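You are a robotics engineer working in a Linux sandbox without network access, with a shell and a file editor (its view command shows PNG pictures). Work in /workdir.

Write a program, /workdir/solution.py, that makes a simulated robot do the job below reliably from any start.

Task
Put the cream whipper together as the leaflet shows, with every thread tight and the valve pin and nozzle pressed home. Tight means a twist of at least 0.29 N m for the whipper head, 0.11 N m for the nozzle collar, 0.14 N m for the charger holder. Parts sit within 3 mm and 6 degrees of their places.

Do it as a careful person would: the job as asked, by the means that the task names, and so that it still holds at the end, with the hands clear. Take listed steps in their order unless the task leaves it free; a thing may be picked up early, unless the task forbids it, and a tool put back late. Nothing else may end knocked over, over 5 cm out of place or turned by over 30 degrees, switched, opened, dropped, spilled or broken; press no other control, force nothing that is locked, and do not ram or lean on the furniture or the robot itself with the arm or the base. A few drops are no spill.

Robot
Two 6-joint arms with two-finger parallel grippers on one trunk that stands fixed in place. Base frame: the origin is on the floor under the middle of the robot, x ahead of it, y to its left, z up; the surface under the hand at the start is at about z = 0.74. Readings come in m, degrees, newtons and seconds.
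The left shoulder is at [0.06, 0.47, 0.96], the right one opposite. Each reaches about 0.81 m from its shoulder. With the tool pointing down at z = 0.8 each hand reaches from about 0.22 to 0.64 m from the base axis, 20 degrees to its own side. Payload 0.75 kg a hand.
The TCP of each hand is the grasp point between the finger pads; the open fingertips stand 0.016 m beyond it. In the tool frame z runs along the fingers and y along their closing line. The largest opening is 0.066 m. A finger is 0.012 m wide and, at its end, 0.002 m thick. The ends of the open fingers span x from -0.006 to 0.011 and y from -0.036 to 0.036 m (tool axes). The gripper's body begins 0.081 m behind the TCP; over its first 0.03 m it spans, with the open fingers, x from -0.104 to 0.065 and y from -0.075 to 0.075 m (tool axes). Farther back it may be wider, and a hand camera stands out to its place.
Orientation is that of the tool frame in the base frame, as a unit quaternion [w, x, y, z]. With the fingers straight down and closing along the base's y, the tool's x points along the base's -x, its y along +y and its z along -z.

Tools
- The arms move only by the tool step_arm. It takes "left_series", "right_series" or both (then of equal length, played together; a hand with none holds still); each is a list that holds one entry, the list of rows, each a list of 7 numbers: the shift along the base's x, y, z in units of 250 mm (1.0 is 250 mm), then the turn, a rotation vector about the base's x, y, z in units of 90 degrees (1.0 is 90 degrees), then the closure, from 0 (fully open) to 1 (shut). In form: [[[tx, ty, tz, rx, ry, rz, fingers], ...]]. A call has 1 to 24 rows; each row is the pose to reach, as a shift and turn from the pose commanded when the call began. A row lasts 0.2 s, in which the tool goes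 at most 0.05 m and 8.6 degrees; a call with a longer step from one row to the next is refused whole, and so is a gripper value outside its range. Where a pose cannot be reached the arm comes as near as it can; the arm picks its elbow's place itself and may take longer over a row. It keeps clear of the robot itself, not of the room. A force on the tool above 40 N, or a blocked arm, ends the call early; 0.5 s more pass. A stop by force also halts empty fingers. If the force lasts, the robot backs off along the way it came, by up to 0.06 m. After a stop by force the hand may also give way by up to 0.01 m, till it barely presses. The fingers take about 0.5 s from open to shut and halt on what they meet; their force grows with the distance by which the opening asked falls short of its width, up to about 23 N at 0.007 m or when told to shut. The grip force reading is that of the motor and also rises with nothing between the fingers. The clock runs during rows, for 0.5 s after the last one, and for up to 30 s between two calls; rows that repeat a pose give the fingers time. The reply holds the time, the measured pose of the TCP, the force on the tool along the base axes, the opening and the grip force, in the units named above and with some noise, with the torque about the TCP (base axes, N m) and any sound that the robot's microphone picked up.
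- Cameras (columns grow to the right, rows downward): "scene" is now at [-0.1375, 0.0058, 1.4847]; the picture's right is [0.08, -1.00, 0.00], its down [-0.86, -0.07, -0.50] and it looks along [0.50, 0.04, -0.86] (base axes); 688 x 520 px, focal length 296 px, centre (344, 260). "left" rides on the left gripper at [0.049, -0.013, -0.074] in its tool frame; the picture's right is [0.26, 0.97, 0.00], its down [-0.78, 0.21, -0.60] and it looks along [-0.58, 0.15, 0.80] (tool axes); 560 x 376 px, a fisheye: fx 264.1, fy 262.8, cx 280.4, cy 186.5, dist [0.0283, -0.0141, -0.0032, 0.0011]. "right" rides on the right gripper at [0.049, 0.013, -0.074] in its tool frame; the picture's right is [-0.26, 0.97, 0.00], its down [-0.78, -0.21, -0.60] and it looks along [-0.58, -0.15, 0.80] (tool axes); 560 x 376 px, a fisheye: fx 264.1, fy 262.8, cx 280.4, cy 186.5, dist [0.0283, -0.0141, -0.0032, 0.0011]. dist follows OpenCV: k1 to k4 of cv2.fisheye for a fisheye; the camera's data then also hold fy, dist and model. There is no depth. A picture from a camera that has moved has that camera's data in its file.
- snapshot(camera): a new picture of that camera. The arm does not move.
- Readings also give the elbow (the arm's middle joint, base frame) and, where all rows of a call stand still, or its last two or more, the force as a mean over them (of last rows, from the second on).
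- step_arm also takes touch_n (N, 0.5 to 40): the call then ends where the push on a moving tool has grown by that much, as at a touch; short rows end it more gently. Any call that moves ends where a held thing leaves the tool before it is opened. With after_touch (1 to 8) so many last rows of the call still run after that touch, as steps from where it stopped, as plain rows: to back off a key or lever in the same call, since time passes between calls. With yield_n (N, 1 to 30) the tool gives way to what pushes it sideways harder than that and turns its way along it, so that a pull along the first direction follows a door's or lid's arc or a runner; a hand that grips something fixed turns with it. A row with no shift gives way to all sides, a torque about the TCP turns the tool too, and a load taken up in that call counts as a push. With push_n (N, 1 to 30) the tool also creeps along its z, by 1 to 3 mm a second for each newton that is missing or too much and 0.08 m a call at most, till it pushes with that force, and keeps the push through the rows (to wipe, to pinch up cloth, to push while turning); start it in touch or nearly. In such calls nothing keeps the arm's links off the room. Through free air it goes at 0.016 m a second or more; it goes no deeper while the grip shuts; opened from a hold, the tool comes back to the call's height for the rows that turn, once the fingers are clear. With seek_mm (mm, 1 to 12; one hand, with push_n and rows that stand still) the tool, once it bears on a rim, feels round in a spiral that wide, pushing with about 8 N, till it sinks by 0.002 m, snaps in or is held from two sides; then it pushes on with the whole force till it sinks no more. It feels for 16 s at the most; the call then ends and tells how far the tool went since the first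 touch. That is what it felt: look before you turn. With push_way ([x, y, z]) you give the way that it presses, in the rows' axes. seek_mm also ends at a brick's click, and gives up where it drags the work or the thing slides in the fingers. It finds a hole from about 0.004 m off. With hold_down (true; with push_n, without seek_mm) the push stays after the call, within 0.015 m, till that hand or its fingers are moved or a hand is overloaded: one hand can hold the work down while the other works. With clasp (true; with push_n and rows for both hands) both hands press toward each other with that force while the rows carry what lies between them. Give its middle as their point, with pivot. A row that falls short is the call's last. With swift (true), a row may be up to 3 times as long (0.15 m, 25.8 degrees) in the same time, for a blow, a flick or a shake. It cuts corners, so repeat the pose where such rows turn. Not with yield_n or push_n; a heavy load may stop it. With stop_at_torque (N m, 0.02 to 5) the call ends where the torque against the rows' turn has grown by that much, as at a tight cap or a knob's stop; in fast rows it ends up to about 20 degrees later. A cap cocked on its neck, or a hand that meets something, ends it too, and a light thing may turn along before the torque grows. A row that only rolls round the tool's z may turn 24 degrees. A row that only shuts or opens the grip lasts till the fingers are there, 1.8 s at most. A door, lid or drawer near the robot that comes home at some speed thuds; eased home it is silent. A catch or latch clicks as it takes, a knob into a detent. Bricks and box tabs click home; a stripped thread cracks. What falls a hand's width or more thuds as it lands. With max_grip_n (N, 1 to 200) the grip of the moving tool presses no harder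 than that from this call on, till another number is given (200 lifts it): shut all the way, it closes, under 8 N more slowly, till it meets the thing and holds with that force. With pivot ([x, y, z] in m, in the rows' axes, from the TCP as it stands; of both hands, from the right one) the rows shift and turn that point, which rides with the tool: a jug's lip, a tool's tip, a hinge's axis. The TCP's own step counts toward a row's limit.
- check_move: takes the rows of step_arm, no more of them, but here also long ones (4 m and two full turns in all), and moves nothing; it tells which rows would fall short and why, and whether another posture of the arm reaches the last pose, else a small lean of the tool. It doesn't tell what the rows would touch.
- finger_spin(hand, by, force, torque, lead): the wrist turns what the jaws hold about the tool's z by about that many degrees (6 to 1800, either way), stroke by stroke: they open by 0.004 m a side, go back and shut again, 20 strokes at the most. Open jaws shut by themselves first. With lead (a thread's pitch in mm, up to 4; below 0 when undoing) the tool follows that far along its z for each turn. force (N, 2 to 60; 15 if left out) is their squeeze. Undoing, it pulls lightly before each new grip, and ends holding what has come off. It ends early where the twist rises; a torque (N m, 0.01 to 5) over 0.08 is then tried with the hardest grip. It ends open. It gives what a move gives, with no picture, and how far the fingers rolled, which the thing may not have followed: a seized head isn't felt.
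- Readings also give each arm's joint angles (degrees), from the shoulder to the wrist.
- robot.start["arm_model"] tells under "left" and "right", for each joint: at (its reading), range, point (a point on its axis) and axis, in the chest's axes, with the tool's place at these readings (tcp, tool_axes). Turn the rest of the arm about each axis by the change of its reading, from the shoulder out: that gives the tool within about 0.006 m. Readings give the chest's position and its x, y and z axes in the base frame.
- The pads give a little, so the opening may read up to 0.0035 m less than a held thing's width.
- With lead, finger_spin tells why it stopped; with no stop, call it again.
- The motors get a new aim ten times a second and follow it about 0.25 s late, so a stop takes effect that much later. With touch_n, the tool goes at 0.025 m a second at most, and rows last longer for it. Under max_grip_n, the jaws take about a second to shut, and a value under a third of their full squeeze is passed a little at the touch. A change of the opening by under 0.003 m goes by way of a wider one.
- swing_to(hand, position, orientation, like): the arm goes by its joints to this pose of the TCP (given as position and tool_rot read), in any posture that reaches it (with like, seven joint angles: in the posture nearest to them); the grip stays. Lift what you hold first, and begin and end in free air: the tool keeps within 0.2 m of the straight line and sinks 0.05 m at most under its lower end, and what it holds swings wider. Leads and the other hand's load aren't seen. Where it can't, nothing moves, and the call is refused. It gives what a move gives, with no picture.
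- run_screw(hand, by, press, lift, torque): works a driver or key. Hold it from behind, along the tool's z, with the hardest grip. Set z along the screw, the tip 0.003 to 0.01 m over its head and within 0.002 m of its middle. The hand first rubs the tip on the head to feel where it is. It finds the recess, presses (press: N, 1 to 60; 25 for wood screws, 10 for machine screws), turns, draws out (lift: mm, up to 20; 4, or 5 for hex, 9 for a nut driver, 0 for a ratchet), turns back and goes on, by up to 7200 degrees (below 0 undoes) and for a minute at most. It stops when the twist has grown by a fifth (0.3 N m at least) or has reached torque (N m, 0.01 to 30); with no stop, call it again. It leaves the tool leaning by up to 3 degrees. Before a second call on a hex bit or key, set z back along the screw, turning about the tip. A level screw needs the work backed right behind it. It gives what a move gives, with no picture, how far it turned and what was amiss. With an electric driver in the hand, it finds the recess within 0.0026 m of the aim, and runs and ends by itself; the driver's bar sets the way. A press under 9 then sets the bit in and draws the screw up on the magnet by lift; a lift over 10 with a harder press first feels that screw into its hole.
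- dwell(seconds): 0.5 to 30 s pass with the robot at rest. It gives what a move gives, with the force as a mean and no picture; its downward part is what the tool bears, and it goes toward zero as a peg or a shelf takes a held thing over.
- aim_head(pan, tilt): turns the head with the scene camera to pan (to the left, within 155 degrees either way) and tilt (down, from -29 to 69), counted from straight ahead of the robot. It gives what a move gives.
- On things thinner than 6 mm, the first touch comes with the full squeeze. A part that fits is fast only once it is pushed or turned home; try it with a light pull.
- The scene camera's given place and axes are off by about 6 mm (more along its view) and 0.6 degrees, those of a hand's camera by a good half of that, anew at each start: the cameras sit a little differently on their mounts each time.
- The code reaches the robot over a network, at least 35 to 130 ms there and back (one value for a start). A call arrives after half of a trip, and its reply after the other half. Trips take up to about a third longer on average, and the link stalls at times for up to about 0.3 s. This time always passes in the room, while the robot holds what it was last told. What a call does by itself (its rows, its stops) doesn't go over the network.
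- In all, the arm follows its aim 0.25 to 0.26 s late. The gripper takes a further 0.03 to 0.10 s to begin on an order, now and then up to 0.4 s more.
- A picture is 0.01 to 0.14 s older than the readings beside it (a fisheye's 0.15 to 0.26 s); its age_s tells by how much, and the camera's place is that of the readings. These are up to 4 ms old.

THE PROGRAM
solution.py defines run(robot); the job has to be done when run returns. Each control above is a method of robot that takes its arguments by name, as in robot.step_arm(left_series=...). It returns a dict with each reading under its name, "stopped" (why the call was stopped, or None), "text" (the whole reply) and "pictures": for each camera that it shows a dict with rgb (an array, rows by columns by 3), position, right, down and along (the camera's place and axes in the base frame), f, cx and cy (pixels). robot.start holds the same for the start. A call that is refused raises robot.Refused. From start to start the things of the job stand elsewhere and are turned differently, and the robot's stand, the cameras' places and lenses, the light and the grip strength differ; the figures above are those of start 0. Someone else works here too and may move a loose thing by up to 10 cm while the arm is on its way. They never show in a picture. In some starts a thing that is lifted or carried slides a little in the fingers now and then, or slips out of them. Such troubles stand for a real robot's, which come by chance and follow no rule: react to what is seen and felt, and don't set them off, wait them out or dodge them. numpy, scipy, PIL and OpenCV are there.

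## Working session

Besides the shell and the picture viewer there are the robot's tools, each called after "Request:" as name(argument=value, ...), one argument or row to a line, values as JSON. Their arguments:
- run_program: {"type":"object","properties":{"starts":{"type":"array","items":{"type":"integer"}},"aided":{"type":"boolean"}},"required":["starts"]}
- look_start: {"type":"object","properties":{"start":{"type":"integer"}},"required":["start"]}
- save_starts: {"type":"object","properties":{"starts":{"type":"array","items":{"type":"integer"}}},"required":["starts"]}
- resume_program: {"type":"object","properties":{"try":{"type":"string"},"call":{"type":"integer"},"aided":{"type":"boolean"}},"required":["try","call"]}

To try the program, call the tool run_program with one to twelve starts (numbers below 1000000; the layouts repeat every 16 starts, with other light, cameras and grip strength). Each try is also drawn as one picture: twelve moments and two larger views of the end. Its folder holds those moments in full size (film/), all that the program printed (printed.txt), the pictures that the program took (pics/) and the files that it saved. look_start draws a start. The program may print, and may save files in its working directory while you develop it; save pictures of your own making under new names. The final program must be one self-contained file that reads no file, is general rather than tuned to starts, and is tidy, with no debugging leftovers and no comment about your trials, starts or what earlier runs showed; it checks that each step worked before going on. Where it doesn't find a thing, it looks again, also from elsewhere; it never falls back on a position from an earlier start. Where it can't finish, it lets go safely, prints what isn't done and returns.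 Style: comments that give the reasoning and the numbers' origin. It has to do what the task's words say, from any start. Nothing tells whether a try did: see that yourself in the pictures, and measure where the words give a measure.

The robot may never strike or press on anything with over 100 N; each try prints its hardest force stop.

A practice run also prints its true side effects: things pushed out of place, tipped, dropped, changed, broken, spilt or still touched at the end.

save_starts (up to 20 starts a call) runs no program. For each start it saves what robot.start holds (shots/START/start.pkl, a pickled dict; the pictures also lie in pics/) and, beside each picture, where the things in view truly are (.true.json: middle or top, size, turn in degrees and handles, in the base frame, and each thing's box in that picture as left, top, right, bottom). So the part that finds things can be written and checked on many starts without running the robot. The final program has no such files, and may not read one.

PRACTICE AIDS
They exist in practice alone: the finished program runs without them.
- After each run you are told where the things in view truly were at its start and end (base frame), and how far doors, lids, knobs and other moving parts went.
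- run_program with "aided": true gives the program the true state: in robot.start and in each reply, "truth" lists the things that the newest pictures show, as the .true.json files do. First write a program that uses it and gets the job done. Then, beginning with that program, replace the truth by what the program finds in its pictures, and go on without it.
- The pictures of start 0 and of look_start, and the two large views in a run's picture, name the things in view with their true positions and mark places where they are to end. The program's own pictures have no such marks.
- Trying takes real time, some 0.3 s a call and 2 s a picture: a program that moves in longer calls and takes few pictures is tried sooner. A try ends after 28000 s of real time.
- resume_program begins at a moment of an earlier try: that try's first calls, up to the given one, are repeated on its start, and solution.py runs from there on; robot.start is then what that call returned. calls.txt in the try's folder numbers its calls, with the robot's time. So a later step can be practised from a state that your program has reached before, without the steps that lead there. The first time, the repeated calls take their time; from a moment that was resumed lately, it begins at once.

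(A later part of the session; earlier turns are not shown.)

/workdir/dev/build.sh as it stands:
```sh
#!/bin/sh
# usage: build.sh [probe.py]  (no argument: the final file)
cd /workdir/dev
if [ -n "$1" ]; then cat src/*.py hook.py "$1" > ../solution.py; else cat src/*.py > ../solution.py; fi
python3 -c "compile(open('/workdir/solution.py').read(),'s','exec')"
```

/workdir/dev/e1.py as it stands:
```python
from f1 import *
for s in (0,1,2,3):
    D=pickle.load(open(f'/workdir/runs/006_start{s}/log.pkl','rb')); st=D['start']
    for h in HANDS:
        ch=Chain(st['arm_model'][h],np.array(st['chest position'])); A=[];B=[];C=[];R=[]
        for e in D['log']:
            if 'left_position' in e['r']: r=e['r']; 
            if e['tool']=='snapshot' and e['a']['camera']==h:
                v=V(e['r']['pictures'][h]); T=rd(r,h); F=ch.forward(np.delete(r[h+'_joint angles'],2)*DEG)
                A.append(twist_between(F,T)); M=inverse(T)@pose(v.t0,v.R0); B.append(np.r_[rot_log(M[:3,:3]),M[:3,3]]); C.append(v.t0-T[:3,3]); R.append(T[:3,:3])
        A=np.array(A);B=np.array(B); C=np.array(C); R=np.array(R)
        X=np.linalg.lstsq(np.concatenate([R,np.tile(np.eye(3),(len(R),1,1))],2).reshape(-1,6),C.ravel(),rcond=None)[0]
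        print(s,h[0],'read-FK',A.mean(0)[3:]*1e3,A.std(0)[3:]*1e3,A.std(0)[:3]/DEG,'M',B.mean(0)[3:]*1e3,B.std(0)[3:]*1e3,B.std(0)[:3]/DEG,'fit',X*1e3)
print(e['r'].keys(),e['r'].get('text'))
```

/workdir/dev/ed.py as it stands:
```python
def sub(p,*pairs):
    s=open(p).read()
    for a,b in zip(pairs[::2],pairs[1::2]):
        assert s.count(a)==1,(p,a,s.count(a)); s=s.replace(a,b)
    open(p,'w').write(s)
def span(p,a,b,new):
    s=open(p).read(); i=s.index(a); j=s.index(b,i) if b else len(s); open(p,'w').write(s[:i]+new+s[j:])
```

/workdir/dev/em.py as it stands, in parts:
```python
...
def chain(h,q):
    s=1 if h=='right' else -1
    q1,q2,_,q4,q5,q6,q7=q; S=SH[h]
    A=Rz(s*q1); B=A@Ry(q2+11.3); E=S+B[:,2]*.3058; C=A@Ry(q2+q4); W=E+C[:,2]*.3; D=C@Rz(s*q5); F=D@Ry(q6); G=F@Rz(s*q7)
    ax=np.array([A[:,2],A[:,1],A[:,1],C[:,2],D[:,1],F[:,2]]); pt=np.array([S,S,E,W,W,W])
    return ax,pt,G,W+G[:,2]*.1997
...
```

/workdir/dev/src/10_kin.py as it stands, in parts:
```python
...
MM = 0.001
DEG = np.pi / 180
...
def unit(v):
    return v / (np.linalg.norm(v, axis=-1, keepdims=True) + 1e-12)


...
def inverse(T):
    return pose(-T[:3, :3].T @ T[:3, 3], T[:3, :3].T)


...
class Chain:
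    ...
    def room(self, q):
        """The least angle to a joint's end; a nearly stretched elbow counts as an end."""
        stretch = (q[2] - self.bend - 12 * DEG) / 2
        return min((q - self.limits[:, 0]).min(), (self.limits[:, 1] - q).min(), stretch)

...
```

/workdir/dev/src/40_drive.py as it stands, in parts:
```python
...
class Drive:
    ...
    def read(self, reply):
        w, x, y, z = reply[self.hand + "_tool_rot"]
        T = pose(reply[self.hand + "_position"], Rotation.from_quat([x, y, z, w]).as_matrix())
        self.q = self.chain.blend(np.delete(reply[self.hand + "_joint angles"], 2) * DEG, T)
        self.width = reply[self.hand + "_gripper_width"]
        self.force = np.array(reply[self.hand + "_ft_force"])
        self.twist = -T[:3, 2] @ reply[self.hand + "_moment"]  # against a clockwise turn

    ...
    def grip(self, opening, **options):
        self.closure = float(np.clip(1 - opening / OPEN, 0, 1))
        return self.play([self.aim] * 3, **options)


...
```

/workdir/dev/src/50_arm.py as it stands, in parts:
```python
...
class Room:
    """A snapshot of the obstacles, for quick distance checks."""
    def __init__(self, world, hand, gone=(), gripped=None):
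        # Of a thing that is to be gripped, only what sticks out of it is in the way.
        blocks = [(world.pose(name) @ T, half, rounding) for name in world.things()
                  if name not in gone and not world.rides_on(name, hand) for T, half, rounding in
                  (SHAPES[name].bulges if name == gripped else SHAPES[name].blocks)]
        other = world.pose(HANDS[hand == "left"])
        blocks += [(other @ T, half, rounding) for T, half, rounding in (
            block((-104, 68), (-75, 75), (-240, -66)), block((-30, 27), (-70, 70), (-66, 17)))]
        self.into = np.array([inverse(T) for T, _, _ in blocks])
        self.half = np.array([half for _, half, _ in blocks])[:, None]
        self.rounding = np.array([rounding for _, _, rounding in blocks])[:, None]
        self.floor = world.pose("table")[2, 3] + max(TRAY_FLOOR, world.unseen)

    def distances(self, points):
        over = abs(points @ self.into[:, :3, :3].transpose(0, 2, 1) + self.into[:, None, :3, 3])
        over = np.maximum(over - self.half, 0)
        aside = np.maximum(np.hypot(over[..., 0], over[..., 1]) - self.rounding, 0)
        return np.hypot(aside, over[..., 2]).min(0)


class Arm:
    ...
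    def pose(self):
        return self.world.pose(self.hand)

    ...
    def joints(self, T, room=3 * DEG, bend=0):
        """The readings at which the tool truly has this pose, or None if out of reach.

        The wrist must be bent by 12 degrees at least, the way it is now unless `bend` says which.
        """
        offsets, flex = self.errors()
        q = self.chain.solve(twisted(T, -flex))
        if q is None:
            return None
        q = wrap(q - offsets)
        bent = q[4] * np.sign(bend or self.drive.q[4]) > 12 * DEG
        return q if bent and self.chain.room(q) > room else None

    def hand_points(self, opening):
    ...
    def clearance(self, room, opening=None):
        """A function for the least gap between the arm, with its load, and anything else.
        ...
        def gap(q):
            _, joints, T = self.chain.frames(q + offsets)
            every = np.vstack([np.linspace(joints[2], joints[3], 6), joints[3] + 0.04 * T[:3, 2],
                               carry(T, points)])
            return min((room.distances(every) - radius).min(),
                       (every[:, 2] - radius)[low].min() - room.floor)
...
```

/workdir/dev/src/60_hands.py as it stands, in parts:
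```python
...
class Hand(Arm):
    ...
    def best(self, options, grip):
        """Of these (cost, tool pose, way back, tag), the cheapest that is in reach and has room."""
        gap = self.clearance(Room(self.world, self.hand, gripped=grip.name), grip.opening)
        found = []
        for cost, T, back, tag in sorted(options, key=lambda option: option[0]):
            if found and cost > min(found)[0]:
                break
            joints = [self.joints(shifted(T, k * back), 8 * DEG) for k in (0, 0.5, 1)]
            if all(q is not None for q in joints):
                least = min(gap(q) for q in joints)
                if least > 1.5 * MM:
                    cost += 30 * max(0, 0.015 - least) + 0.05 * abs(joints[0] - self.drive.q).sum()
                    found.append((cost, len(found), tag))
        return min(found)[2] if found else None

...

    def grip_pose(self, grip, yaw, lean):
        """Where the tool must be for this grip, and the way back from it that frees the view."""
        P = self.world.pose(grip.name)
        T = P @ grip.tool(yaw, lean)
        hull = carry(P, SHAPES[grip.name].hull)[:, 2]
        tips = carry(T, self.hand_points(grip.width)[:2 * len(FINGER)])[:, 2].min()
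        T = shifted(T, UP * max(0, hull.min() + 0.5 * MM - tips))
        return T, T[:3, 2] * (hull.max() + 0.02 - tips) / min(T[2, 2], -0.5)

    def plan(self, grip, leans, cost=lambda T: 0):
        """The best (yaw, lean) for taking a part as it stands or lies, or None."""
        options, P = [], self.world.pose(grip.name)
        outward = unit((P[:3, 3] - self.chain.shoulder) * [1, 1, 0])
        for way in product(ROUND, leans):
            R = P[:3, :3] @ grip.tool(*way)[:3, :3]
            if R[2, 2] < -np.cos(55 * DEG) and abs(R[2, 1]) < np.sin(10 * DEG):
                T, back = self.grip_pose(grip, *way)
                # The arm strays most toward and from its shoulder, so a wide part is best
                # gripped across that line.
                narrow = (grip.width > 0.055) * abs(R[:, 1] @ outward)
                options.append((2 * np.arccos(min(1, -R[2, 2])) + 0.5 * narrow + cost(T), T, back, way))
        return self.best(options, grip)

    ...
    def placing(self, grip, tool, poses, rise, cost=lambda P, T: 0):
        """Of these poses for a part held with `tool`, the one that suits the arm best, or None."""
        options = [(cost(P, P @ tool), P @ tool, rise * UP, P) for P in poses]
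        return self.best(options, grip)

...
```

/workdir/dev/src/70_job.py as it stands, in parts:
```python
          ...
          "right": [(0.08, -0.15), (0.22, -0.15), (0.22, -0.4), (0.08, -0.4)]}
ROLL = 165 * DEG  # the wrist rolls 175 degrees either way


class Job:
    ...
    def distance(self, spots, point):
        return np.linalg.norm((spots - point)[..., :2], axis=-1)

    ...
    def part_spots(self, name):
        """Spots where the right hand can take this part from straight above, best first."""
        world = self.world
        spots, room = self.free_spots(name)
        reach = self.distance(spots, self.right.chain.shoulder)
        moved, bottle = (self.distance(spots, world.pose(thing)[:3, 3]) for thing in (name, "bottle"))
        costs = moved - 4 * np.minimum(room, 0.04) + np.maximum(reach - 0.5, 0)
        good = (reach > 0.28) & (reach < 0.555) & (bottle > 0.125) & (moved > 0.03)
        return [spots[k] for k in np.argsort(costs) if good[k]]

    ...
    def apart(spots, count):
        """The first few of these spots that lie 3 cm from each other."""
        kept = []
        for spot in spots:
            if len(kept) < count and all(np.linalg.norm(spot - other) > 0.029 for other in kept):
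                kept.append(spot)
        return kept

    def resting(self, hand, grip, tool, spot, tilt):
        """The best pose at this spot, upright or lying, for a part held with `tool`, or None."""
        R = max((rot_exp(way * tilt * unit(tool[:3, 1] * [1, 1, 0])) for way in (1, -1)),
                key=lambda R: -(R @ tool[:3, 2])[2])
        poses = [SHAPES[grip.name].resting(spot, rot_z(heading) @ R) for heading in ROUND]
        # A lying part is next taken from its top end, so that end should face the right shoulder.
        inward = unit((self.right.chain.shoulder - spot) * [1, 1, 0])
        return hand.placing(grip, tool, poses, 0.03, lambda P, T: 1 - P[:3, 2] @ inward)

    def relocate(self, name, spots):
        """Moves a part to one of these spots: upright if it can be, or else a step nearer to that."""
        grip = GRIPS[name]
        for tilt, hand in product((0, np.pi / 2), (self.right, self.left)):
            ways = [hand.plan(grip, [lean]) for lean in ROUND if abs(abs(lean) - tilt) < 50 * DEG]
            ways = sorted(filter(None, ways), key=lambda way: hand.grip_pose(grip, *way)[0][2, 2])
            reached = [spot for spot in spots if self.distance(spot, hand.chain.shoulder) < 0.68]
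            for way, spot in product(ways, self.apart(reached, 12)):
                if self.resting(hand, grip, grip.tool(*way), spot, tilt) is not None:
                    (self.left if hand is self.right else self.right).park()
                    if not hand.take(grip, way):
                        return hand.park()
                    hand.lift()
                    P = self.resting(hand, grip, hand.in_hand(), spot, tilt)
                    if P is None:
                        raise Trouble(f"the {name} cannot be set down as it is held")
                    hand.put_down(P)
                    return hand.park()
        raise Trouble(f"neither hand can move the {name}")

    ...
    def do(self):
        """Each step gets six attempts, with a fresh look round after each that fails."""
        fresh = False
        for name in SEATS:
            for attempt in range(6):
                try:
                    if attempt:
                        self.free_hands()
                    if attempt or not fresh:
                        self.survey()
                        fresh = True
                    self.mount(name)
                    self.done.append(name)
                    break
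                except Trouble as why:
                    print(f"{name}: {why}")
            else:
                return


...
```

```bash
cd /workdir/dev; cat src/20_shapes.py src/30_world.py
```

```text
# ---------------------------------------------------------------------------------------------
# Shapes, measured in close pictures of the parts. Sizes are in mm; each part stands on z = 0
# the way up that it has in the leaflet.
# ---------------------------------------------------------------------------------------------

def block(x, y, z, rounding=0, R=np.eye(3)):
    """A box to keep clear of, by its spans in mm; `rounding` widens it all round its z."""
    spans = np.array([x, y, z]) * MM
    return pose(R @ spans.mean(1), R), np.ptp(spans, axis=1) / 2, rounding * MM


class Shape:
    """Turned solids about upright axes, plus straight edges.

    A solid is (x, y, profile). The profile runs from the foot up the outside and down the
    inside, as (radius, height, shows): `shows` has "c" if the circle there makes a good edge in
    a picture, and "s" if the side from there to the next point makes a good silhouette.
    A line is (from, to, facing): it only shows from the side that `facing` points to.
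    """

    def __init__(self, colour, solids=(), lines=(), blocks=()):
        self.colour, self.blocks, self.bulges = colour, list(blocks), list(blocks)
        self.circles, self.sides, walls = [], [], [np.zeros((0, 6))]
        for x, y, profile in solids:
            for (r0, z0, shows), (r1, z1, _) in zip(profile, profile[1:] + profile[:1]):
                wall = np.array([x, y, r0, z0, r1, z1 + 1e-3 * (z0 == z1)]) * MM
                if r0 or r1:
                    walls.append(wall[None])
                if "c" in shows:
                    self.circles.append(wall[:4])
                if "s" in shows:
                    self.sides.append(wall)
                if z1 > z0 and r0:
                    self.blocks.append(block((x, x), (y, y), (z0, z1), max(r0, r1)))
        self.walls = np.vstack(walls)
        self.lines = [(np.array(a) * MM, np.array(b) * MM, np.array(n)) for a, b, n in lines]
        ring = np.arange(16) * np.pi / 8
        self.hull = np.array([(x + r * np.cos(a), y + r * np.sin(a), z)
                              for x, y, r, z in self.walls[:, :4] for a in ring]
                             + [end for line in self.lines for end in line[:2]])
        self.height = self.hull[:, 2].max()
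        self.radius = max((r for _, _, r, _ in self.circles), default=0)
        self.middle = UP * self.height / 2
        self.core = Shape(colour, solids[:1]) if len(solids) > 1 else self

    def resting(self, spot, R):
        """The pose, turned by R, in which it rests on the point `spot` with its middle over it."""
        return pose(spot - (R @ self.middle) * [1, 1, 0] - UP * (self.hull @ R[2]).min(), R)

    def outline(self, eye, step):
        """Points on the edges seen from `eye`, about `step` apart, and the edges' directions."""
        points, tangents = [], []

        def straight(a, b):
            n = int(np.clip(np.linalg.norm(b - a) / step, 2, 20))
            points.append(a + np.outer((np.arange(n) + 1) / (n + 1), b - a))
            tangents.append(np.tile(unit(b - a), (n, 1)))

        for x, y, r, z in self.circles:
            a = np.linspace(0, 2 * np.pi, int(np.clip(2 * np.pi * r / step, 8, 40)), endpoint=False)
            points.append(np.c_[x + r * np.cos(a), y + r * np.sin(a), z + 0 * a])
            tangents.append(np.c_[-np.sin(a), np.cos(a), 0 * a])
        for x, y, r0, z0, r1, z1 in self.sides:
            # A cone's silhouettes lie where the line of sight grazes it.
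            graze = (r0 + (r1 - r0) * (eye[2] - z0) / (z1 - z0)) / np.hypot(eye[0] - x, eye[1] - y)
            for turn in (-1, 1) if abs(graze) < 0.95 else ():
                a = np.arctan2(eye[1] - y, eye[0] - x) + turn * np.arccos(graze)
                straight(*(np.array([x + r * np.cos(a), y + r * np.sin(a), z])
                           for r, z in ((r0, z0), (r1, z1))))
        for a, b, facing in self.lines:
            if (eye - a) @ facing >= 0:
                straight(a, b)
        return np.vstack(points), np.vstack(tangents)

    def hides(self, points, eye):
        """Which points lie behind one of the solids' walls, as seen from `eye`."""
        x, y, r0, z0, r1, z1 = self.walls.T
        far = np.linalg.norm(eye - points, axis=1, keepdims=True)
        dx, dy, dz = ((eye - points) / far).T[..., None]
        px, py, pz = points[:, :1] - x, points[:, 1:2] - y, points[:, 2:]
        slope = (r1 - r0) / (z1 - z0)
        r = r0 + slope * (pz - z0)
        a = dx * dx + dy * dy - (slope * dz) ** 2 + 1e-12
        b = px * dx + py * dy - r * slope * dz
        square = b * b - a * (px * px + py * py - r * r)
        hidden = np.zeros(len(points), bool)
        for root in (-1, 1):
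            t = (root * np.sqrt(np.maximum(square, 0)) - b) / a
            along = (pz + t * dz - z0) / (z1 - z0)
            hidden |= ((square > 0) & (t > MM) & (t < far) & (along >= 0) & (along <= 1)).any(1)
        return hidden


def visible_edges(shown, hiding, eye, focal):
    """The edges, some 4 pixels apart, of (shape, pose) pairs that other such pairs don't hide."""
    points, tangents = [], []
    for shape, T in shown:
        own = carry(inverse(T), eye)
        at, along = shape.outline(own, 4 * np.linalg.norm(own - shape.middle) / focal)
        points.append(carry(T, at))
        tangents.append(along @ T[:3, :3].T)
    points, tangents = np.vstack(points), np.vstack(tangents)
    for shape, T in hiding:
        into = inverse(T)
        seen = ~shape.hides(carry(into, points), carry(into, eye))
        points, tangents = points[seen], tangents[seen]
    return points, tangents


def tray_lines():
    """A side's foot bounds the blue where its wall faces the camera, else its top does."""
    lines = []
    for turn, (foot, top, half) in enumerate([(133.9, 135, 83), (94.6, 95, 123)] * 2):
        R = rot_z(turn * np.pi / 2)
        for out, z, way in ((foot, 0, 1), (top, 12.2, -1)):
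            lines.append((R @ [out, -half, z], R @ [out, half, z], way * R[:, 0]))
    return lines


def loop_lines(*corners):
    return [(a, b, (0, 0, 0)) for a, b in zip(corners, corners[1:] + corners[:1])]


def finger_shape(width):
    """Both fingers' outlines in the tool's frame: the far edge, the tip and the back."""
    lines = []
    for side in (-1, 1):
        for a, b, facing in (((-2.9, 0.1, 14), (-24.1, 6.0, -45), -side),
                             ((7, 0, 16.5), (-2, 0, 16.5), -side),
                             ((8.45, 3.45, 13), (14.1, 15.4, -15), 0)):
            a, b = ((x, side * (width / MM / 2 + y), z) for x, y, z in (a, b))
            lines.append((a, b, (0, facing, 0)))
    return Shape(None, lines=lines)


# What one finger covers in its camera's picture, as two convex lumps: blade and knuckle.
# The second number counts outward from the pad.
FINGER_LUMPS = [np.array(lump) * MM for lump in (
    [(-2.5, 0, 16.5), (8, 0, 16.5), (8, 2.5, 16.5), (-2.5, 2.5, 16.5), (-32, 8, -67),
     (16, 4, -25), (16, 20, -25), (-32, 30, -67), (16, 8, -67), (16, 30, -67)],
    [(x, y, z) for x, z in ((14, -24), (22, -28), (26, -36), (26, -46), (14, -67), (0, -40))
     for y in (4 - (z + 24) / 10, 22 - (z + 24) / 2.5)])]


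def lever_lines():
    """The head's lever, a wedge. A top edge shows well only with the head's top behind it."""
    def corner(side, y, z):
        return 7 * side, y, z
    lines = [(corner(-1, y, z), corner(1, y, z), facing) for y, z, facing in (
        (14, 36.4, (0, 1, 0)), (14, 31.3, (0, -1, 0)), (35.6, 39.8, (0, -1, 1)))]
    for side in (-1, 1):
        lines += [(corner(side, 14, 36.4), corner(side, 35.6, 39.8), (-side, 0, 0)),
                  (corner(side, 14, 31.3), corner(side, 25.8, 31.3), (side, 0, 0)),
                  (corner(side, 25.8, 31.3), corner(side, 36.5, 38.8), (side, 0, 0))]
    return lines


TRAY_HALF, TRAY_FLOOR = np.array([135, 95]) * MM, 4 * MM
OUTLET, INLET = -14, 16  # along the head's x; its lever points along its y

SHAPES = {
    "tray": Shape("blue", lines=tray_lines(), blocks=[
        *(block((-133, 133), (y, y), (0, 12), 2) for y in (-93, 93)),
        *(block((x, x), (-93, 93), (0, 12), 2) for x in (-133, 133)),
        # A socket and a peg, 5 mm off the middle one way or the other as the tray is turned.
        *(block((-5, 5), (y, y), (0, 18), 9) for y in (-50, 50))]),
    "leaflet": Shape(None, lines=loop_lines((-209.7, -95.8, 5), (209.7, -95.8, 5),
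                                            (209.7, 54, 265), (-209.7, 54, 265)), blocks=[
        block((-210, 210), (-96, 97), (0, 10)),
        block((-210, 210), (-86, -30), (-44, 258), 0, rot_exp([-30 * DEG, 0, 0]))]),
    "bottle": Shape(None, [(0, 0, [
        (0, 0, ""), (32.2, 0, "c"), (33, 1, "s"), (33, 124.5, "c"), (30.9, 129.5, "c"),
        (23.5, 129.5, "s"), (23.5, 151.3, "c"), (21.9, 151.3, "c"), (21.9, 100, ""), (0, 100, "")])]),
    "gasket": Shape("red", [(0, 0, [
        (25.3, 0, "c"), (29.7, 0, "c"), (29.7, 7.4, "c"), (25.3, 7.4, "c")])]),
    "sieve": Shape(None, [(0, 0, [
        (0, 0, ""), (19.2, 0, "c"), (20, 1, "s"), (20, 23.3, ""), (23.2, 23.3, "cs"),
        (23.3, 31.3, "c"), (17.6, 31.3, "c"), (17.6, 3, ""), (0, 3, "")])]),
    "head": Shape(None, [
        (0, 0, [(0, 0, ""), (30, 0, "cs"), (30, 29.4, "c"), (27.4, 31.3, "c"), (0, 31.3, "")]),
        (OUTLET, 0, [(0, 31.3, ""), (8.1, 31.3, "cs"), (8, 41.2, ""), (7.7, 41.7, "c"),
                     (5.5, 41.7, "c"), (5.5, 31.3, "")]),
        (INLET, 0, [(0, 31.3, ""), (5.9, 31.3, "cs"), (5.9, 43.5, ""), (4.8, 44.4, "c"),
                    (0, 44.4, "")])],
        lever_lines(), [block((-7, 7), (14, 36.5), (31, 40))]),
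    "pin": Shape("brass", [(0, 0, [
        (0, 0, ""), (3.6, 0, "c"), (4.6, 1, "s"), (4.6, 9.8, ""), (6, 9.8, "cs"), (6, 21.1, "c"),
        (5.4, 22, "c"), (0, 22, "")])]),
    "collar": Shape("black", [(0, 0, [
        (0, 0, ""), (12, 0, "cs"), (12, 27.6, "c"), (6, 27.6, "s"), (6, 37.6, ""), (4.7, 38.5, "c"),
        (0, 38.5, "")])]),
    "nozzle": Shape("red", [(0, 0, [
        (0, 0, ""), (9.2, 0, "cs"), (9.2, 12.6, "s"), (6.9, 29.5, "c"), (4.7, 29.5, "c"),
        (4.7, 5, ""), (0, 5, "")])]),
    "holder": Shape(None, [(0, 0, [
        (0, 0, ""), (12.5, 0, "cs"), (12.4, 78, ""), (6.9, 85.8, "c"), (0, 85.8, "")])]),
}
PARTS = ("bottle", "gasket", "sieve", "head", "pin", "collar", "nozzle", "holder")


# ---------------------------------------------------------------------------------------------
# What is where. One Kalman filter holds the things' poses together with the robot's own errors
# (joint offsets, camera mounts), so every picture of a known shape also calibrates the arm.
# ---------------------------------------------------------------------------------------------

def spread(tilt=0.0, yaw=0.0, flat=0.0, z=0.0):
    """A twist's standard deviations from degrees and mm."""
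    return np.array([tilt * DEG, tilt * DEG, yaw * DEG, flat * MM, flat * MM, z * MM])


TABLE_Z = 0.74
FITS = 0.55  # a thing is seen when this share of its edges is found
PRIORS = {
    "joints": np.array([2, 2, 2, 3, 3, 4]) * DEG,  # the task: 2 to 6 degrees at the fingers
    "flex": spread(0.15, 0.15, 1.0, 1.0),  # what joint offsets do not explain; it fades with travel
    "camera": spread(0.3, 0.3, 3, 3),  # the task: half of the scene camera's error
    "scene": spread(0.6, 0.6, 6, 8),
    "table": spread(z=4),
}


class World:
    def __init__(self, link):
        self.link = link
        self.random = np.random.default_rng(0)
        names = [hand + " " + kind for hand in HANDS for kind in ("joints", "flex", "camera")]
        names += ["scene", "table", *SHAPES]
        self.slot = {name: slice(6 * k, 6 * k + 6) for k, name in enumerate(names)}
        self.x = np.zeros(6 * len(names))
        self.cov = np.diag(np.concatenate(
            [PRIORS.get(name.split()[-1], np.zeros(6)) for name in names]) ** 2)
        # Each frame is a twist in x away from `base`, its pose in its parent's frame.
        self.base, self.parent = {"table": pose(UP * TABLE_Z)}, {"table": None}
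        self.unseen = 0  # while parts are being looked for, the arms stay above this height
        self.last = {hand: link.drives[hand].q for hand in HANDS}
        for hand in HANDS:
            given = Picture(hand, link.robot.start["pictures"][hand]).pose
            self.base[hand + " camera"] = inverse(self.pose(hand)) @ given
            self.parent[hand + " camera"] = hand

    # -- frames ---------------------------------------------------------------------------------

    def frame(self, name):
        """A frame's pose, and the Jacobian of its twist by the state."""
        J = np.zeros((6, len(self.x)))
        if name is None:
            return np.eye(4), J
        if name in HANDS:
            drive, joints, flex = self.link.drives[name], *(
                self.slot[name + kind] for kind in (" joints", " flex"))
            q = drive.q + self.x[joints]
            J[:, joints], J[:, flex] = drive.chain.jacobian(q), np.eye(6)
            return twisted(drive.chain.forward(q), self.x[flex]), J
        above, J = self.frame(self.parent[name])
        T = above @ self.local(name)
        J[3:] -= skew(T[:3, 3] - above[:3, 3]) @ J[:3]
        J[:, self.slot[name]] += np.kron(np.eye(2), above[:3, :3])
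        return T, J

    def pose(self, name):
        return self.frame(name)[0]

    def local(self, name):
        return twisted(self.base[name], self.x[self.slot[name]])

    def things(self):
        return [name for name in SHAPES if name in self.parent]

    def rides_on(self, name, other):
        return name == other or (self.parent.get(name) and self.rides_on(self.parent[name], other))

    def lowest(self, name):
        """The thing that stands on the table and bears this one."""
        return name if self.parent[name] not in SHAPES else self.lowest(self.parent[name])

    def riders(self, name):
        """The thing itself and all that it bears."""
        return [other for other in self.things() if self.rides_on(other, name)]

    def ground(self, spots):
        """The height over the table of what a thing would stand on there: the table or the tray."""
        inside = abs(carry(inverse(self.local("tray")), spots)[..., :2]) < TRAY_HALF
        return TRAY_FLOOR * inside.all(-1)

    def put(self, name, parent, local, doubt):
        """Sets a frame anew, forgetting what was known of it."""
        slot = self.slot[name]
        self.parent[name], self.base[name], self.x[slot] = parent, local, 0
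        self.cov[slot], self.cov[:, slot] = 0, 0
        self.loosen(name, doubt)

    def stand(self, name, P, doubt):
        """Enters a thing as resting on the table in about this pose, give or take `doubt` mm."""
        shape, upright = SHAPES[name], P[2, 2] > 0.9
        spot = carry(P, shape.middle) * [1, 1, 0]
        P = shape.resting(spot + UP * self.ground(spot), rot_z(yaw_of(P)) if upright else P[:3, :3])
        self.put(name, "table", P, spread(0, 4, doubt, 0) if upright else spread(5, 8, doubt, 1.5))

    def loosen(self, name, doubt, about=None):
        """Adds doubt; its turns are about the frame's origin, or a point in the parent's frame."""
        root = np.diag(doubt)
        if about is not None:
            root[3:] -= skew(self.local(name)[:3, 3] - about) @ root[:3]
        self.cov[self.slot[name], self.slot[name]] += root @ root.T

    def hand_over(self, name, parent):
        """Lets a thing ride on another frame from now on, where it is."""
        (T, J), (above, K) = self.frame(name), self.frame(parent)
        K[3:] -= skew(T[:3, 3] - above[:3, 3]) @ K[:3]
        F = np.eye(len(self.x))
        F[self.slot[name]] = np.kron(np.eye(2), above[:3, :3].T) @ (J - K)
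        self.cov = F @ self.cov @ F.T
        self.parent[name], self.base[name] = parent, inverse(above) @ T
        self.x[self.slot[name]] = 0

    def fade(self):
        """After travel, the error that an arm had at its last place no longer holds."""
        for hand, drive in self.link.drives.items():
            keep = np.exp(-np.linalg.norm(drive.q - self.last[hand]) / (60 * DEG))
            slot = self.slot[hand + " flex"]
            self.x[slot] *= keep
            self.cov[slot] *= keep
            self.cov[:, slot] *= keep
            self.loosen(hand + " flex", PRIORS["flex"] * np.sqrt(1 - keep ** 2))
            self.last[hand] = drive.q

    # -- matching shapes to pictures --------------------------------------------------------------

    def aim(self, picture):
        """Gives the picture its camera's present pose; returns that pose's Jacobian."""
        picture.pose, J = self.frame("scene" if picture.camera == "scene"
                                     else picture.camera + " camera")
        return J

    def group(self, names, frame):
        """These things as (shape, pose in that frame) pairs."""
        into = inverse(self.pose(frame))
        return [(SHAPES[name], into @ self.pose(name)) for name in names]

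    def outline(self, picture, name):
        """The edges that nothing known hides, of a thing or a hand's fingers, in its own frame."""
        if name in HANDS:
            shape, hiding = finger_shape(self.link.drives[name].width), []
        else:
            shape, hiding = SHAPES[name], self.group(self.things(), name)
        eye = carry(inverse(self.pose(name)), picture.pose[:3, 3])
        return visible_edges([(shape, pose())], hiding, eye, picture.focal[0])

    def project(self, picture, name, points, tangents):
        """Pixels and normals of a thing's points, and the pixels' Jacobian by the state."""
        K = self.aim(picture)
        T, J = self.frame(name)
        points = carry(T, points)
        uv, slope = picture.slopes(points)
        own, camera = (np.concatenate([np.cross((points - origin[:3, 3])[:, None], slope), slope], -1)
                       for origin in (T, picture.pose))
        return uv, picture.normals(points, tangents @ T[:3, :3].T), own @ J - camera @ K

    def guess(self, picture, edges, uv, normals, moves):
        """The best-matching state in standard deviations from the mean, by narrowing samples."""
        _, size, ways = np.linalg.svd(moves.reshape(-1, moves.shape[-1]), full_matrices=False)
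        size = size[:6] / np.sqrt(len(uv))
        ways = ways[:6][size > 0.6]
        if not len(ways):
            return np.zeros(moves.shape[-1])
        size, moves = size[:len(ways)], moves @ ways.T
        best, blur = np.zeros((1, len(ways))), 1.5 * size[0]
        while blur > 0.5:
            noise = self.random.normal(size=(1200, len(ways))) * np.minimum(1.5, blur / size)
            tried = np.vstack([best, best[np.arange(1200) % len(best)] + noise])
            at = uv + np.einsum("pck,hk->hpc", moves, tried)
            near = np.exp(-(picture.gaps(edges, at, normals) / max(1.3, blur / 4)) ** 2)
            score = np.where(picture.shows(at, picture.clear), near, 0.3).mean(1)
            best = tried[np.argsort(0.012 * (tried ** 2).sum(1) - score)[:12]]
            blur /= 2.5
        return best[0] @ ways

    def fit(self, picture, name):
        """Matches one thing (or a hand's fingers) and updates the state if it fits.

        Returns the share of its edges that were found, or 0 if too little of it is in view.
        """
        self.aim(picture)
        points, tangents = self.outline(picture, name)
        uv, normals, J = self.project(picture, name, points, tangents)
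        if picture.shows(uv, picture.clear).sum() < max(10, 0.3 * len(uv)):
            return 0
        edges, passes = picture.edges, [(picture.light, reach) for reach in (3, 2, 2)]
        if name == "tray":
            # The rim has several edges side by side; only the outer one bounds the blue.
            blue = cv2.GaussianBlur(np.float32(picture.colours["blue"]), (0, 0), 1.2)
            edges, passes[:1] = picture.edge_distances(255 * blue, 100), [(blue, 12), (blue, 4)]
        variance, ways = np.linalg.eigh(self.cov)
        root = ways * np.sqrt(np.maximum(variance, 0))
        start, h = self.x, self.guess(picture, edges, uv, normals, J @ root)
        # A point is good to 0.4 pixel, and the shapes to 0.25 mm.
        far = np.linalg.norm(carry(self.pose(name), points) - picture.pose[:3, 3], axis=1)
        doubt = np.hypot(0.4, 0.25 * MM * picture.focal[0] / far)
        for layer, reach in passes:
            self.x = start + root @ h
            uv, normals, J = self.project(picture, name, points, tangents)
            shown = picture.shows(uv, picture.clear)
            gap, found = picture.snap(layer, uv, normals, reach)
            A = np.einsum("pc,pck->pk", normals, J) @ root
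            wanted = np.where(found, gap, 0) + A @ h
            for _ in range(4):
                weight = (shown & found) / (doubt ** 2 + (wanted - A @ h) ** 2)
                information = np.eye(len(h)) + A.T @ (A * weight[:, None])
                h = np.linalg.solve(information, A.T @ (weight * wanted))
        hits = shown & found & (abs(wanted - A @ h) < 0.3 + doubt)
        if name in PARTS:
            hits &= picture.at(picture.tints[SHAPES[name].colour], uv)
        share = hits.sum() / max(shown.sum(), 10) * (h @ h < 36)
        if share >= FITS:
            self.x, self.cov = start + root @ h, root @ np.linalg.solve(information, root.T)
        else:
            self.x = start
        self.aim(picture)
        return share

    def choose(self, picture, name, poses, enter, least=FITS):
        """Matches a thing, entered in each of these poses. Keeps the best if it fits; tells whether."""
        x, cov = self.x, self.cov
        outcomes = [(least, x, cov, self.base[name])]
        for local in poses:
            self.x, self.cov = x.copy(), cov.copy()
            enter(local)
            outcomes.append((self.fit(picture, name), self.x, self.cov, self.base[name]))
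        share, self.x, self.cov, self.base[name] = max(outcomes, key=lambda outcome: outcome[0])
        return share > least

    def prepare(self, picture):
        """Calibrates a hand's camera on its own fingers, then blanks the fingers."""
        self.fade()
        hand = picture.camera
        if hand == "scene":
            if "scene" not in self.base or not np.allclose(self.base["scene"], picture.pose, atol=0.002):
                self.put("scene", None, picture.pose, PRIORS["scene"])
        elif self.link.drives[hand].closure == 0:
            self.fit(picture, hand)
        self.aim(picture)
        if hand != "scene":
            half = self.link.drives[hand].width / 2
            for side in (-1, 1):
                for lump in FINGER_LUMPS:
                    lump = (lump + [0, half, 0]) * [1, side, 1]
                    picture.cover(picture.clear, carry(self.pose(hand), lump), 3)
```

```bash
cd /workdir/dev; cat > t.py <<'EOF'
exec(open('ed.py').read())
sub('src/50_arm.py',
'''        The wrist must be bent by 12 degrees at least, the way it is now unless `bend` says which.
''','''        The wrist must stay 12 degrees from straight, bent as now unless `bend` says which way.
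''',
'''        bent = q[4] * np.sign(bend or self.drive.q[4]) > 12 * DEG
        return q if bent and self.chain.room(q) > room else None
''','''        bent = q[4] * np.sign(bend or self.drive.q[4]) - 12 * DEG
        return q if min(bent, self.chain.room(q)) > room else None
''',
'''        self.into = np.array([inverse(T) for T, _, _ in blocks])
        self.half = np.array([half for _, half, _ in blocks])[:, None]
        self.rounding = np.array([rounding for _, _, rounding in blocks])[:, None]
''','''        self.into = np.float32([inverse(T)[:3] for T, _, _ in blocks]).transpose(1, 0, 2).copy()
        self.half = np.float32([half for _, half, _ in blocks]).T[..., None]
        self.rounding = np.float32([rounding for _, _, rounding in blocks])[:, None]
''',
'''        over = abs(points @ self.into[:, :3, :3].transpose(0, 2, 1) + self.into[:, None, :3, 3])
        over = np.maximum(over - self.half, 0)
        aside = np.maximum(np.hypot(over[..., 0], over[..., 1]) - self.rounding, 0)
        return np.hypot(aside, over[..., 2]).min(0)
''','''        inside = self.into @ np.float32(np.c_[points, np.ones(len(points))].T)
        x, y, z = np.maximum(abs(inside) - self.half, 0) ** 2
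        return np.sqrt((np.maximum(np.sqrt(x + y) - self.rounding, 0) ** 2 + z).min(0))
''')
sub('src/60_hands.py',
'''    def grip_pose(self, grip, yaw, lean):
        """Where the tool must be for this grip, and the way back from it that frees the view."""
        P = self.world.pose(grip.name)
''','''    def grip_pose(self, grip, yaw, lean, P=None):
        """Where the tool must be for this grip, and the way back from it that frees the view."""
        P = self.world.pose(grip.name) if P is None else P
''',
'''    def plan(self, grip, leans, cost=lambda T: 0):
        """The best (yaw, lean) for taking a part as it stands or lies, or None."""
        options, P = [], self.world.pose(grip.name)
''','''    def plan(self, grip, leans, cost=lambda T: 0, P=None):
        """The best (yaw, lean) for taking a part from where it is, or from P; or None."""
        options, P = [], self.world.pose(grip.name) if P is None else P
''',
'T, back = self.grip_pose(grip, *way)\n','T, back = self.grip_pose(grip, *way, P)\n',
'''        gap = self.clearance(Room(self.world, self.hand, gripped=grip.name), grip.opening)
        found = []
''','''        gap, found = None, []
''',
'''                least = min(gap(q) for q in joints)
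                if least > 1.5 * MM:
''','''                gap = gap or self.clearance(Room(self.world, self.hand, gripped=grip.name), grip.opening)
                least = min(gap(q) for q in joints)
                if least > 1.5 * MM:
''')
sub('src/70_job.py',
'''        """Spots where the right hand can take this part from straight above, best first."""
''','''        """Spots where the right hand can take this part from above, or else nearer to such."""
''',
'''        costs = moved - 4 * np.minimum(room, 0.04) + np.maximum(reach - 0.5, 0)
        good = (reach > 0.28) & (reach < 0.555) & (bottle > 0.125) & (moved > 0.03)
''','''        farthest = max(0.555, self.distance(world.pose(name)[:3, 3], self.right.chain.shoulder) - 0.05)
        costs = moved - 4 * np.minimum(room, 0.04) + np.maximum(reach - 0.5, 0) + reach * (reach > 0.555)
        costs += 3 * np.maximum(0.125 - bottle, 0)
        good = (reach > 0.28) & (reach < farthest) & (bottle > 0.09) & (moved > 0.03)
''',
'''        # A lying part is next taken from its top end, so that end should face the right shoulder.
        inward = unit((self.right.chain.shoulder - spot) * [1, 1, 0])
        return hand.placing(grip, tool, poses, 0.03, lambda P, T: 1 - P[:3, 2] @ inward)
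''','''        if tilt:  # it must lie so that a hand leaning by 45 degrees can then stand it up
            poses = [P for P in poses if self.right.plan(grip, [-np.pi / 4, np.pi / 4], P=P)]
        return hand.placing(grip, tool, poses, 0.03)
''',
'''            ways = sorted(filter(None, ways), key=lambda way: hand.grip_pose(grip, *way)[0][2, 2])
            reached = [spot for spot in spots if self.distance(spot, hand.chain.shoulder) < 0.68]
            for way, spot in product(ways, self.apart(reached, 12)):
''','''            reached = [spot for spot in spots if self.distance(spot, hand.chain.shoulder) < 0.68]
            # Leaning the hand by 15 degrees counts as much as eight places down the list.
            tries = [(k + 30 * np.arccos(-hand.grip_pose(grip, *way)[0][2, 2].clip(-1)), way, spot)
                     for way in filter(None, ways) for k, spot in enumerate(self.apart(reached, 40))]
            for _, way, spot in sorted(tries, key=lambda attempt: attempt[0]):
''')
EOF
python3 t.py; cat dbg.py; export OMP_NUM_THREADS=1 OPENBLAS_NUM_THREADS=1; (timeout 500 python3 dry.py plain 0 0 1 2 3 4 5 6 7 > o1.txt 2>&1 &  timeout 500 python3 dry.py plain 0 8 9 10 11 12 13 14 15 > o2.txt 2>&1; wait); cat o1.txt o2.txt | cut -c1-220
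```

```text
# offline: Job with the state of a run just before snapshot call n (1-based count as in notes)
exec(open('/workdir/dev/sv.py').read().replace("exec(open('/workdir/dev/rp.py').read())","exec(open('/workdir/dev/rp.py').read().replace('[1-4]*','[1-7]*'))"))
def at(run,n,D=None):
    D=D or load('/workdir/runs/'+run); J=Job(types.SimpleNamespace(start=D['start'])); L=D['log']
    k=n-1
    while L[k]['world'] is None: k-=1
    e=L[k]; restore(J.world,e['world'])
    for h,d in J.link.drives.items():
        for f in L[:k+1][::-1]:
            if 'left_position' in f['r']: d.read(f['r']); break
        d.closure=e['closure'][h]; d.aim=e['aim'][h]
    S=D['extra'].get('surveys'); J.front=S[0]['front'] if S else None
    c=e['a']['camera']; p=Picture(c,e['r']['pictures'][c]); p.rgb=e['r']['pictures'][c]['rgb']; J.world.prepare(p)
    return D,J,J.world,p
def calls(D,a,b,h='right'):
    for k in range(a-1,b):
        e=D['log'][k]; r=e['r']
        if e['tool']=='snapshot': print(k+1,'snap',e['a']['camera']); continue
        s=e['a'].get(h+'_series')
        print(k+1,e['tool'][:5],len(s[0]) if s else '-',(np.array(r[h+'_position'])*1000).round(1),(e['q'][h]/DEG).round(2),'a-q',((e['aim'][h]-e['q'][h])/DEG).round(2),'F',r[h+'_ft_force'],'w',r[h+'_gripper_width'],r.get('stopped') or '')
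0  ok | mv:bot mv:gas [ 0.41 -0.15] mv:sie mv:hea mv:pinL mv:pin mv:col mv:hol | 18s
1  ok | mv:gas [ 0.34 -0.13] mv:sie mv:hea mv:col mv:hol | 21s
2  ok | mv:bot mv:gas [ 0.34 -0.15] mv:sie mv:sie mv:col | 15s
3  ok | [ 0.31 -0.19] mv:sie mv:pin mv:col mv:noz mv:hol | 11s
4  ok | mv:bot mv:gas [ 0.36 -0.19] mv:col mv:noz | 11s
5  ok | mv:bot mv:gas mv:gas [ 0.32 -0.05] mv:sie mv:sie mv:sie mv:hea mv:noz mv:hol mv:hol | 18s
6  ok | mv:gas [ 0.34 -0.12] mv:sie mv:col mv:noz mv:hol | 11s
7  ok | mv:bot mv:gas [ 0.32 -0.19] mv:col mv:hol | 10s
8  ok | mv:bot mv:gas mv:gas [ 0.33 -0.2 ] mv:sie mv:hea mv:hol | 14s
9  ok | mv:bot mv:gas [ 0.43 -0.14] mv:sie mv:hea mv:pin | 16s
10  ok | mv:gas [ 0.43 -0.15] mv:sie mv:hea mv:pin mv:col mv:noz mv:hol | 26s
11  ok | mv:bot mv:gas mv:gas [ 0.36 -0.18] mv:hol mv:hea mv:pinL mv:pin mv:noz | 15s
12  ok | mv:bot mv:gas [ 0.37 -0.14] mv:hea | 12s
13  ok | mv:gas [ 0.33 -0.08] mv:sie mv:hea mv:hea mv:pin mv:noz mv:hol | 13s
14  ok | mv:bot mv:gas [ 0.3  -0.21] mv:sie mv:hea mv:col mv:hol | 10s
15  ok | mv:bot mv:gas [ 0.43 -0.15] mv:sie mv:hea mv:col mv:hol | 13s
```

```bash
cd /workdir/dev; cat > t.py <<'EOF'
exec(open('ed.py').read())
sub('src/70_job.py',
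'''ROLL = 165 * DEG  # the wrist rolls 175 degrees either way
''','''ROLL = 165 * DEG  # the wrist rolls 175 degrees either way
ATTEMPTS = 6
''',
'"""Each step gets six attempts, with a fresh look round after each that fails."""','"""Each step gets several attempts, with a fresh look round after each that fails."""',
'for attempt in range(6):','for attempt in range(ATTEMPTS):')
EOF
python3 t.py; echo "ATTEMPTS=2" > e1.py; ./build.sh e1.py; df -h /workdir | tail -1; du -sh /workdir/runs
```

```text
/dev/vda        252G  4.4G   77G   6% /
2.1G	/workdir/runs
```

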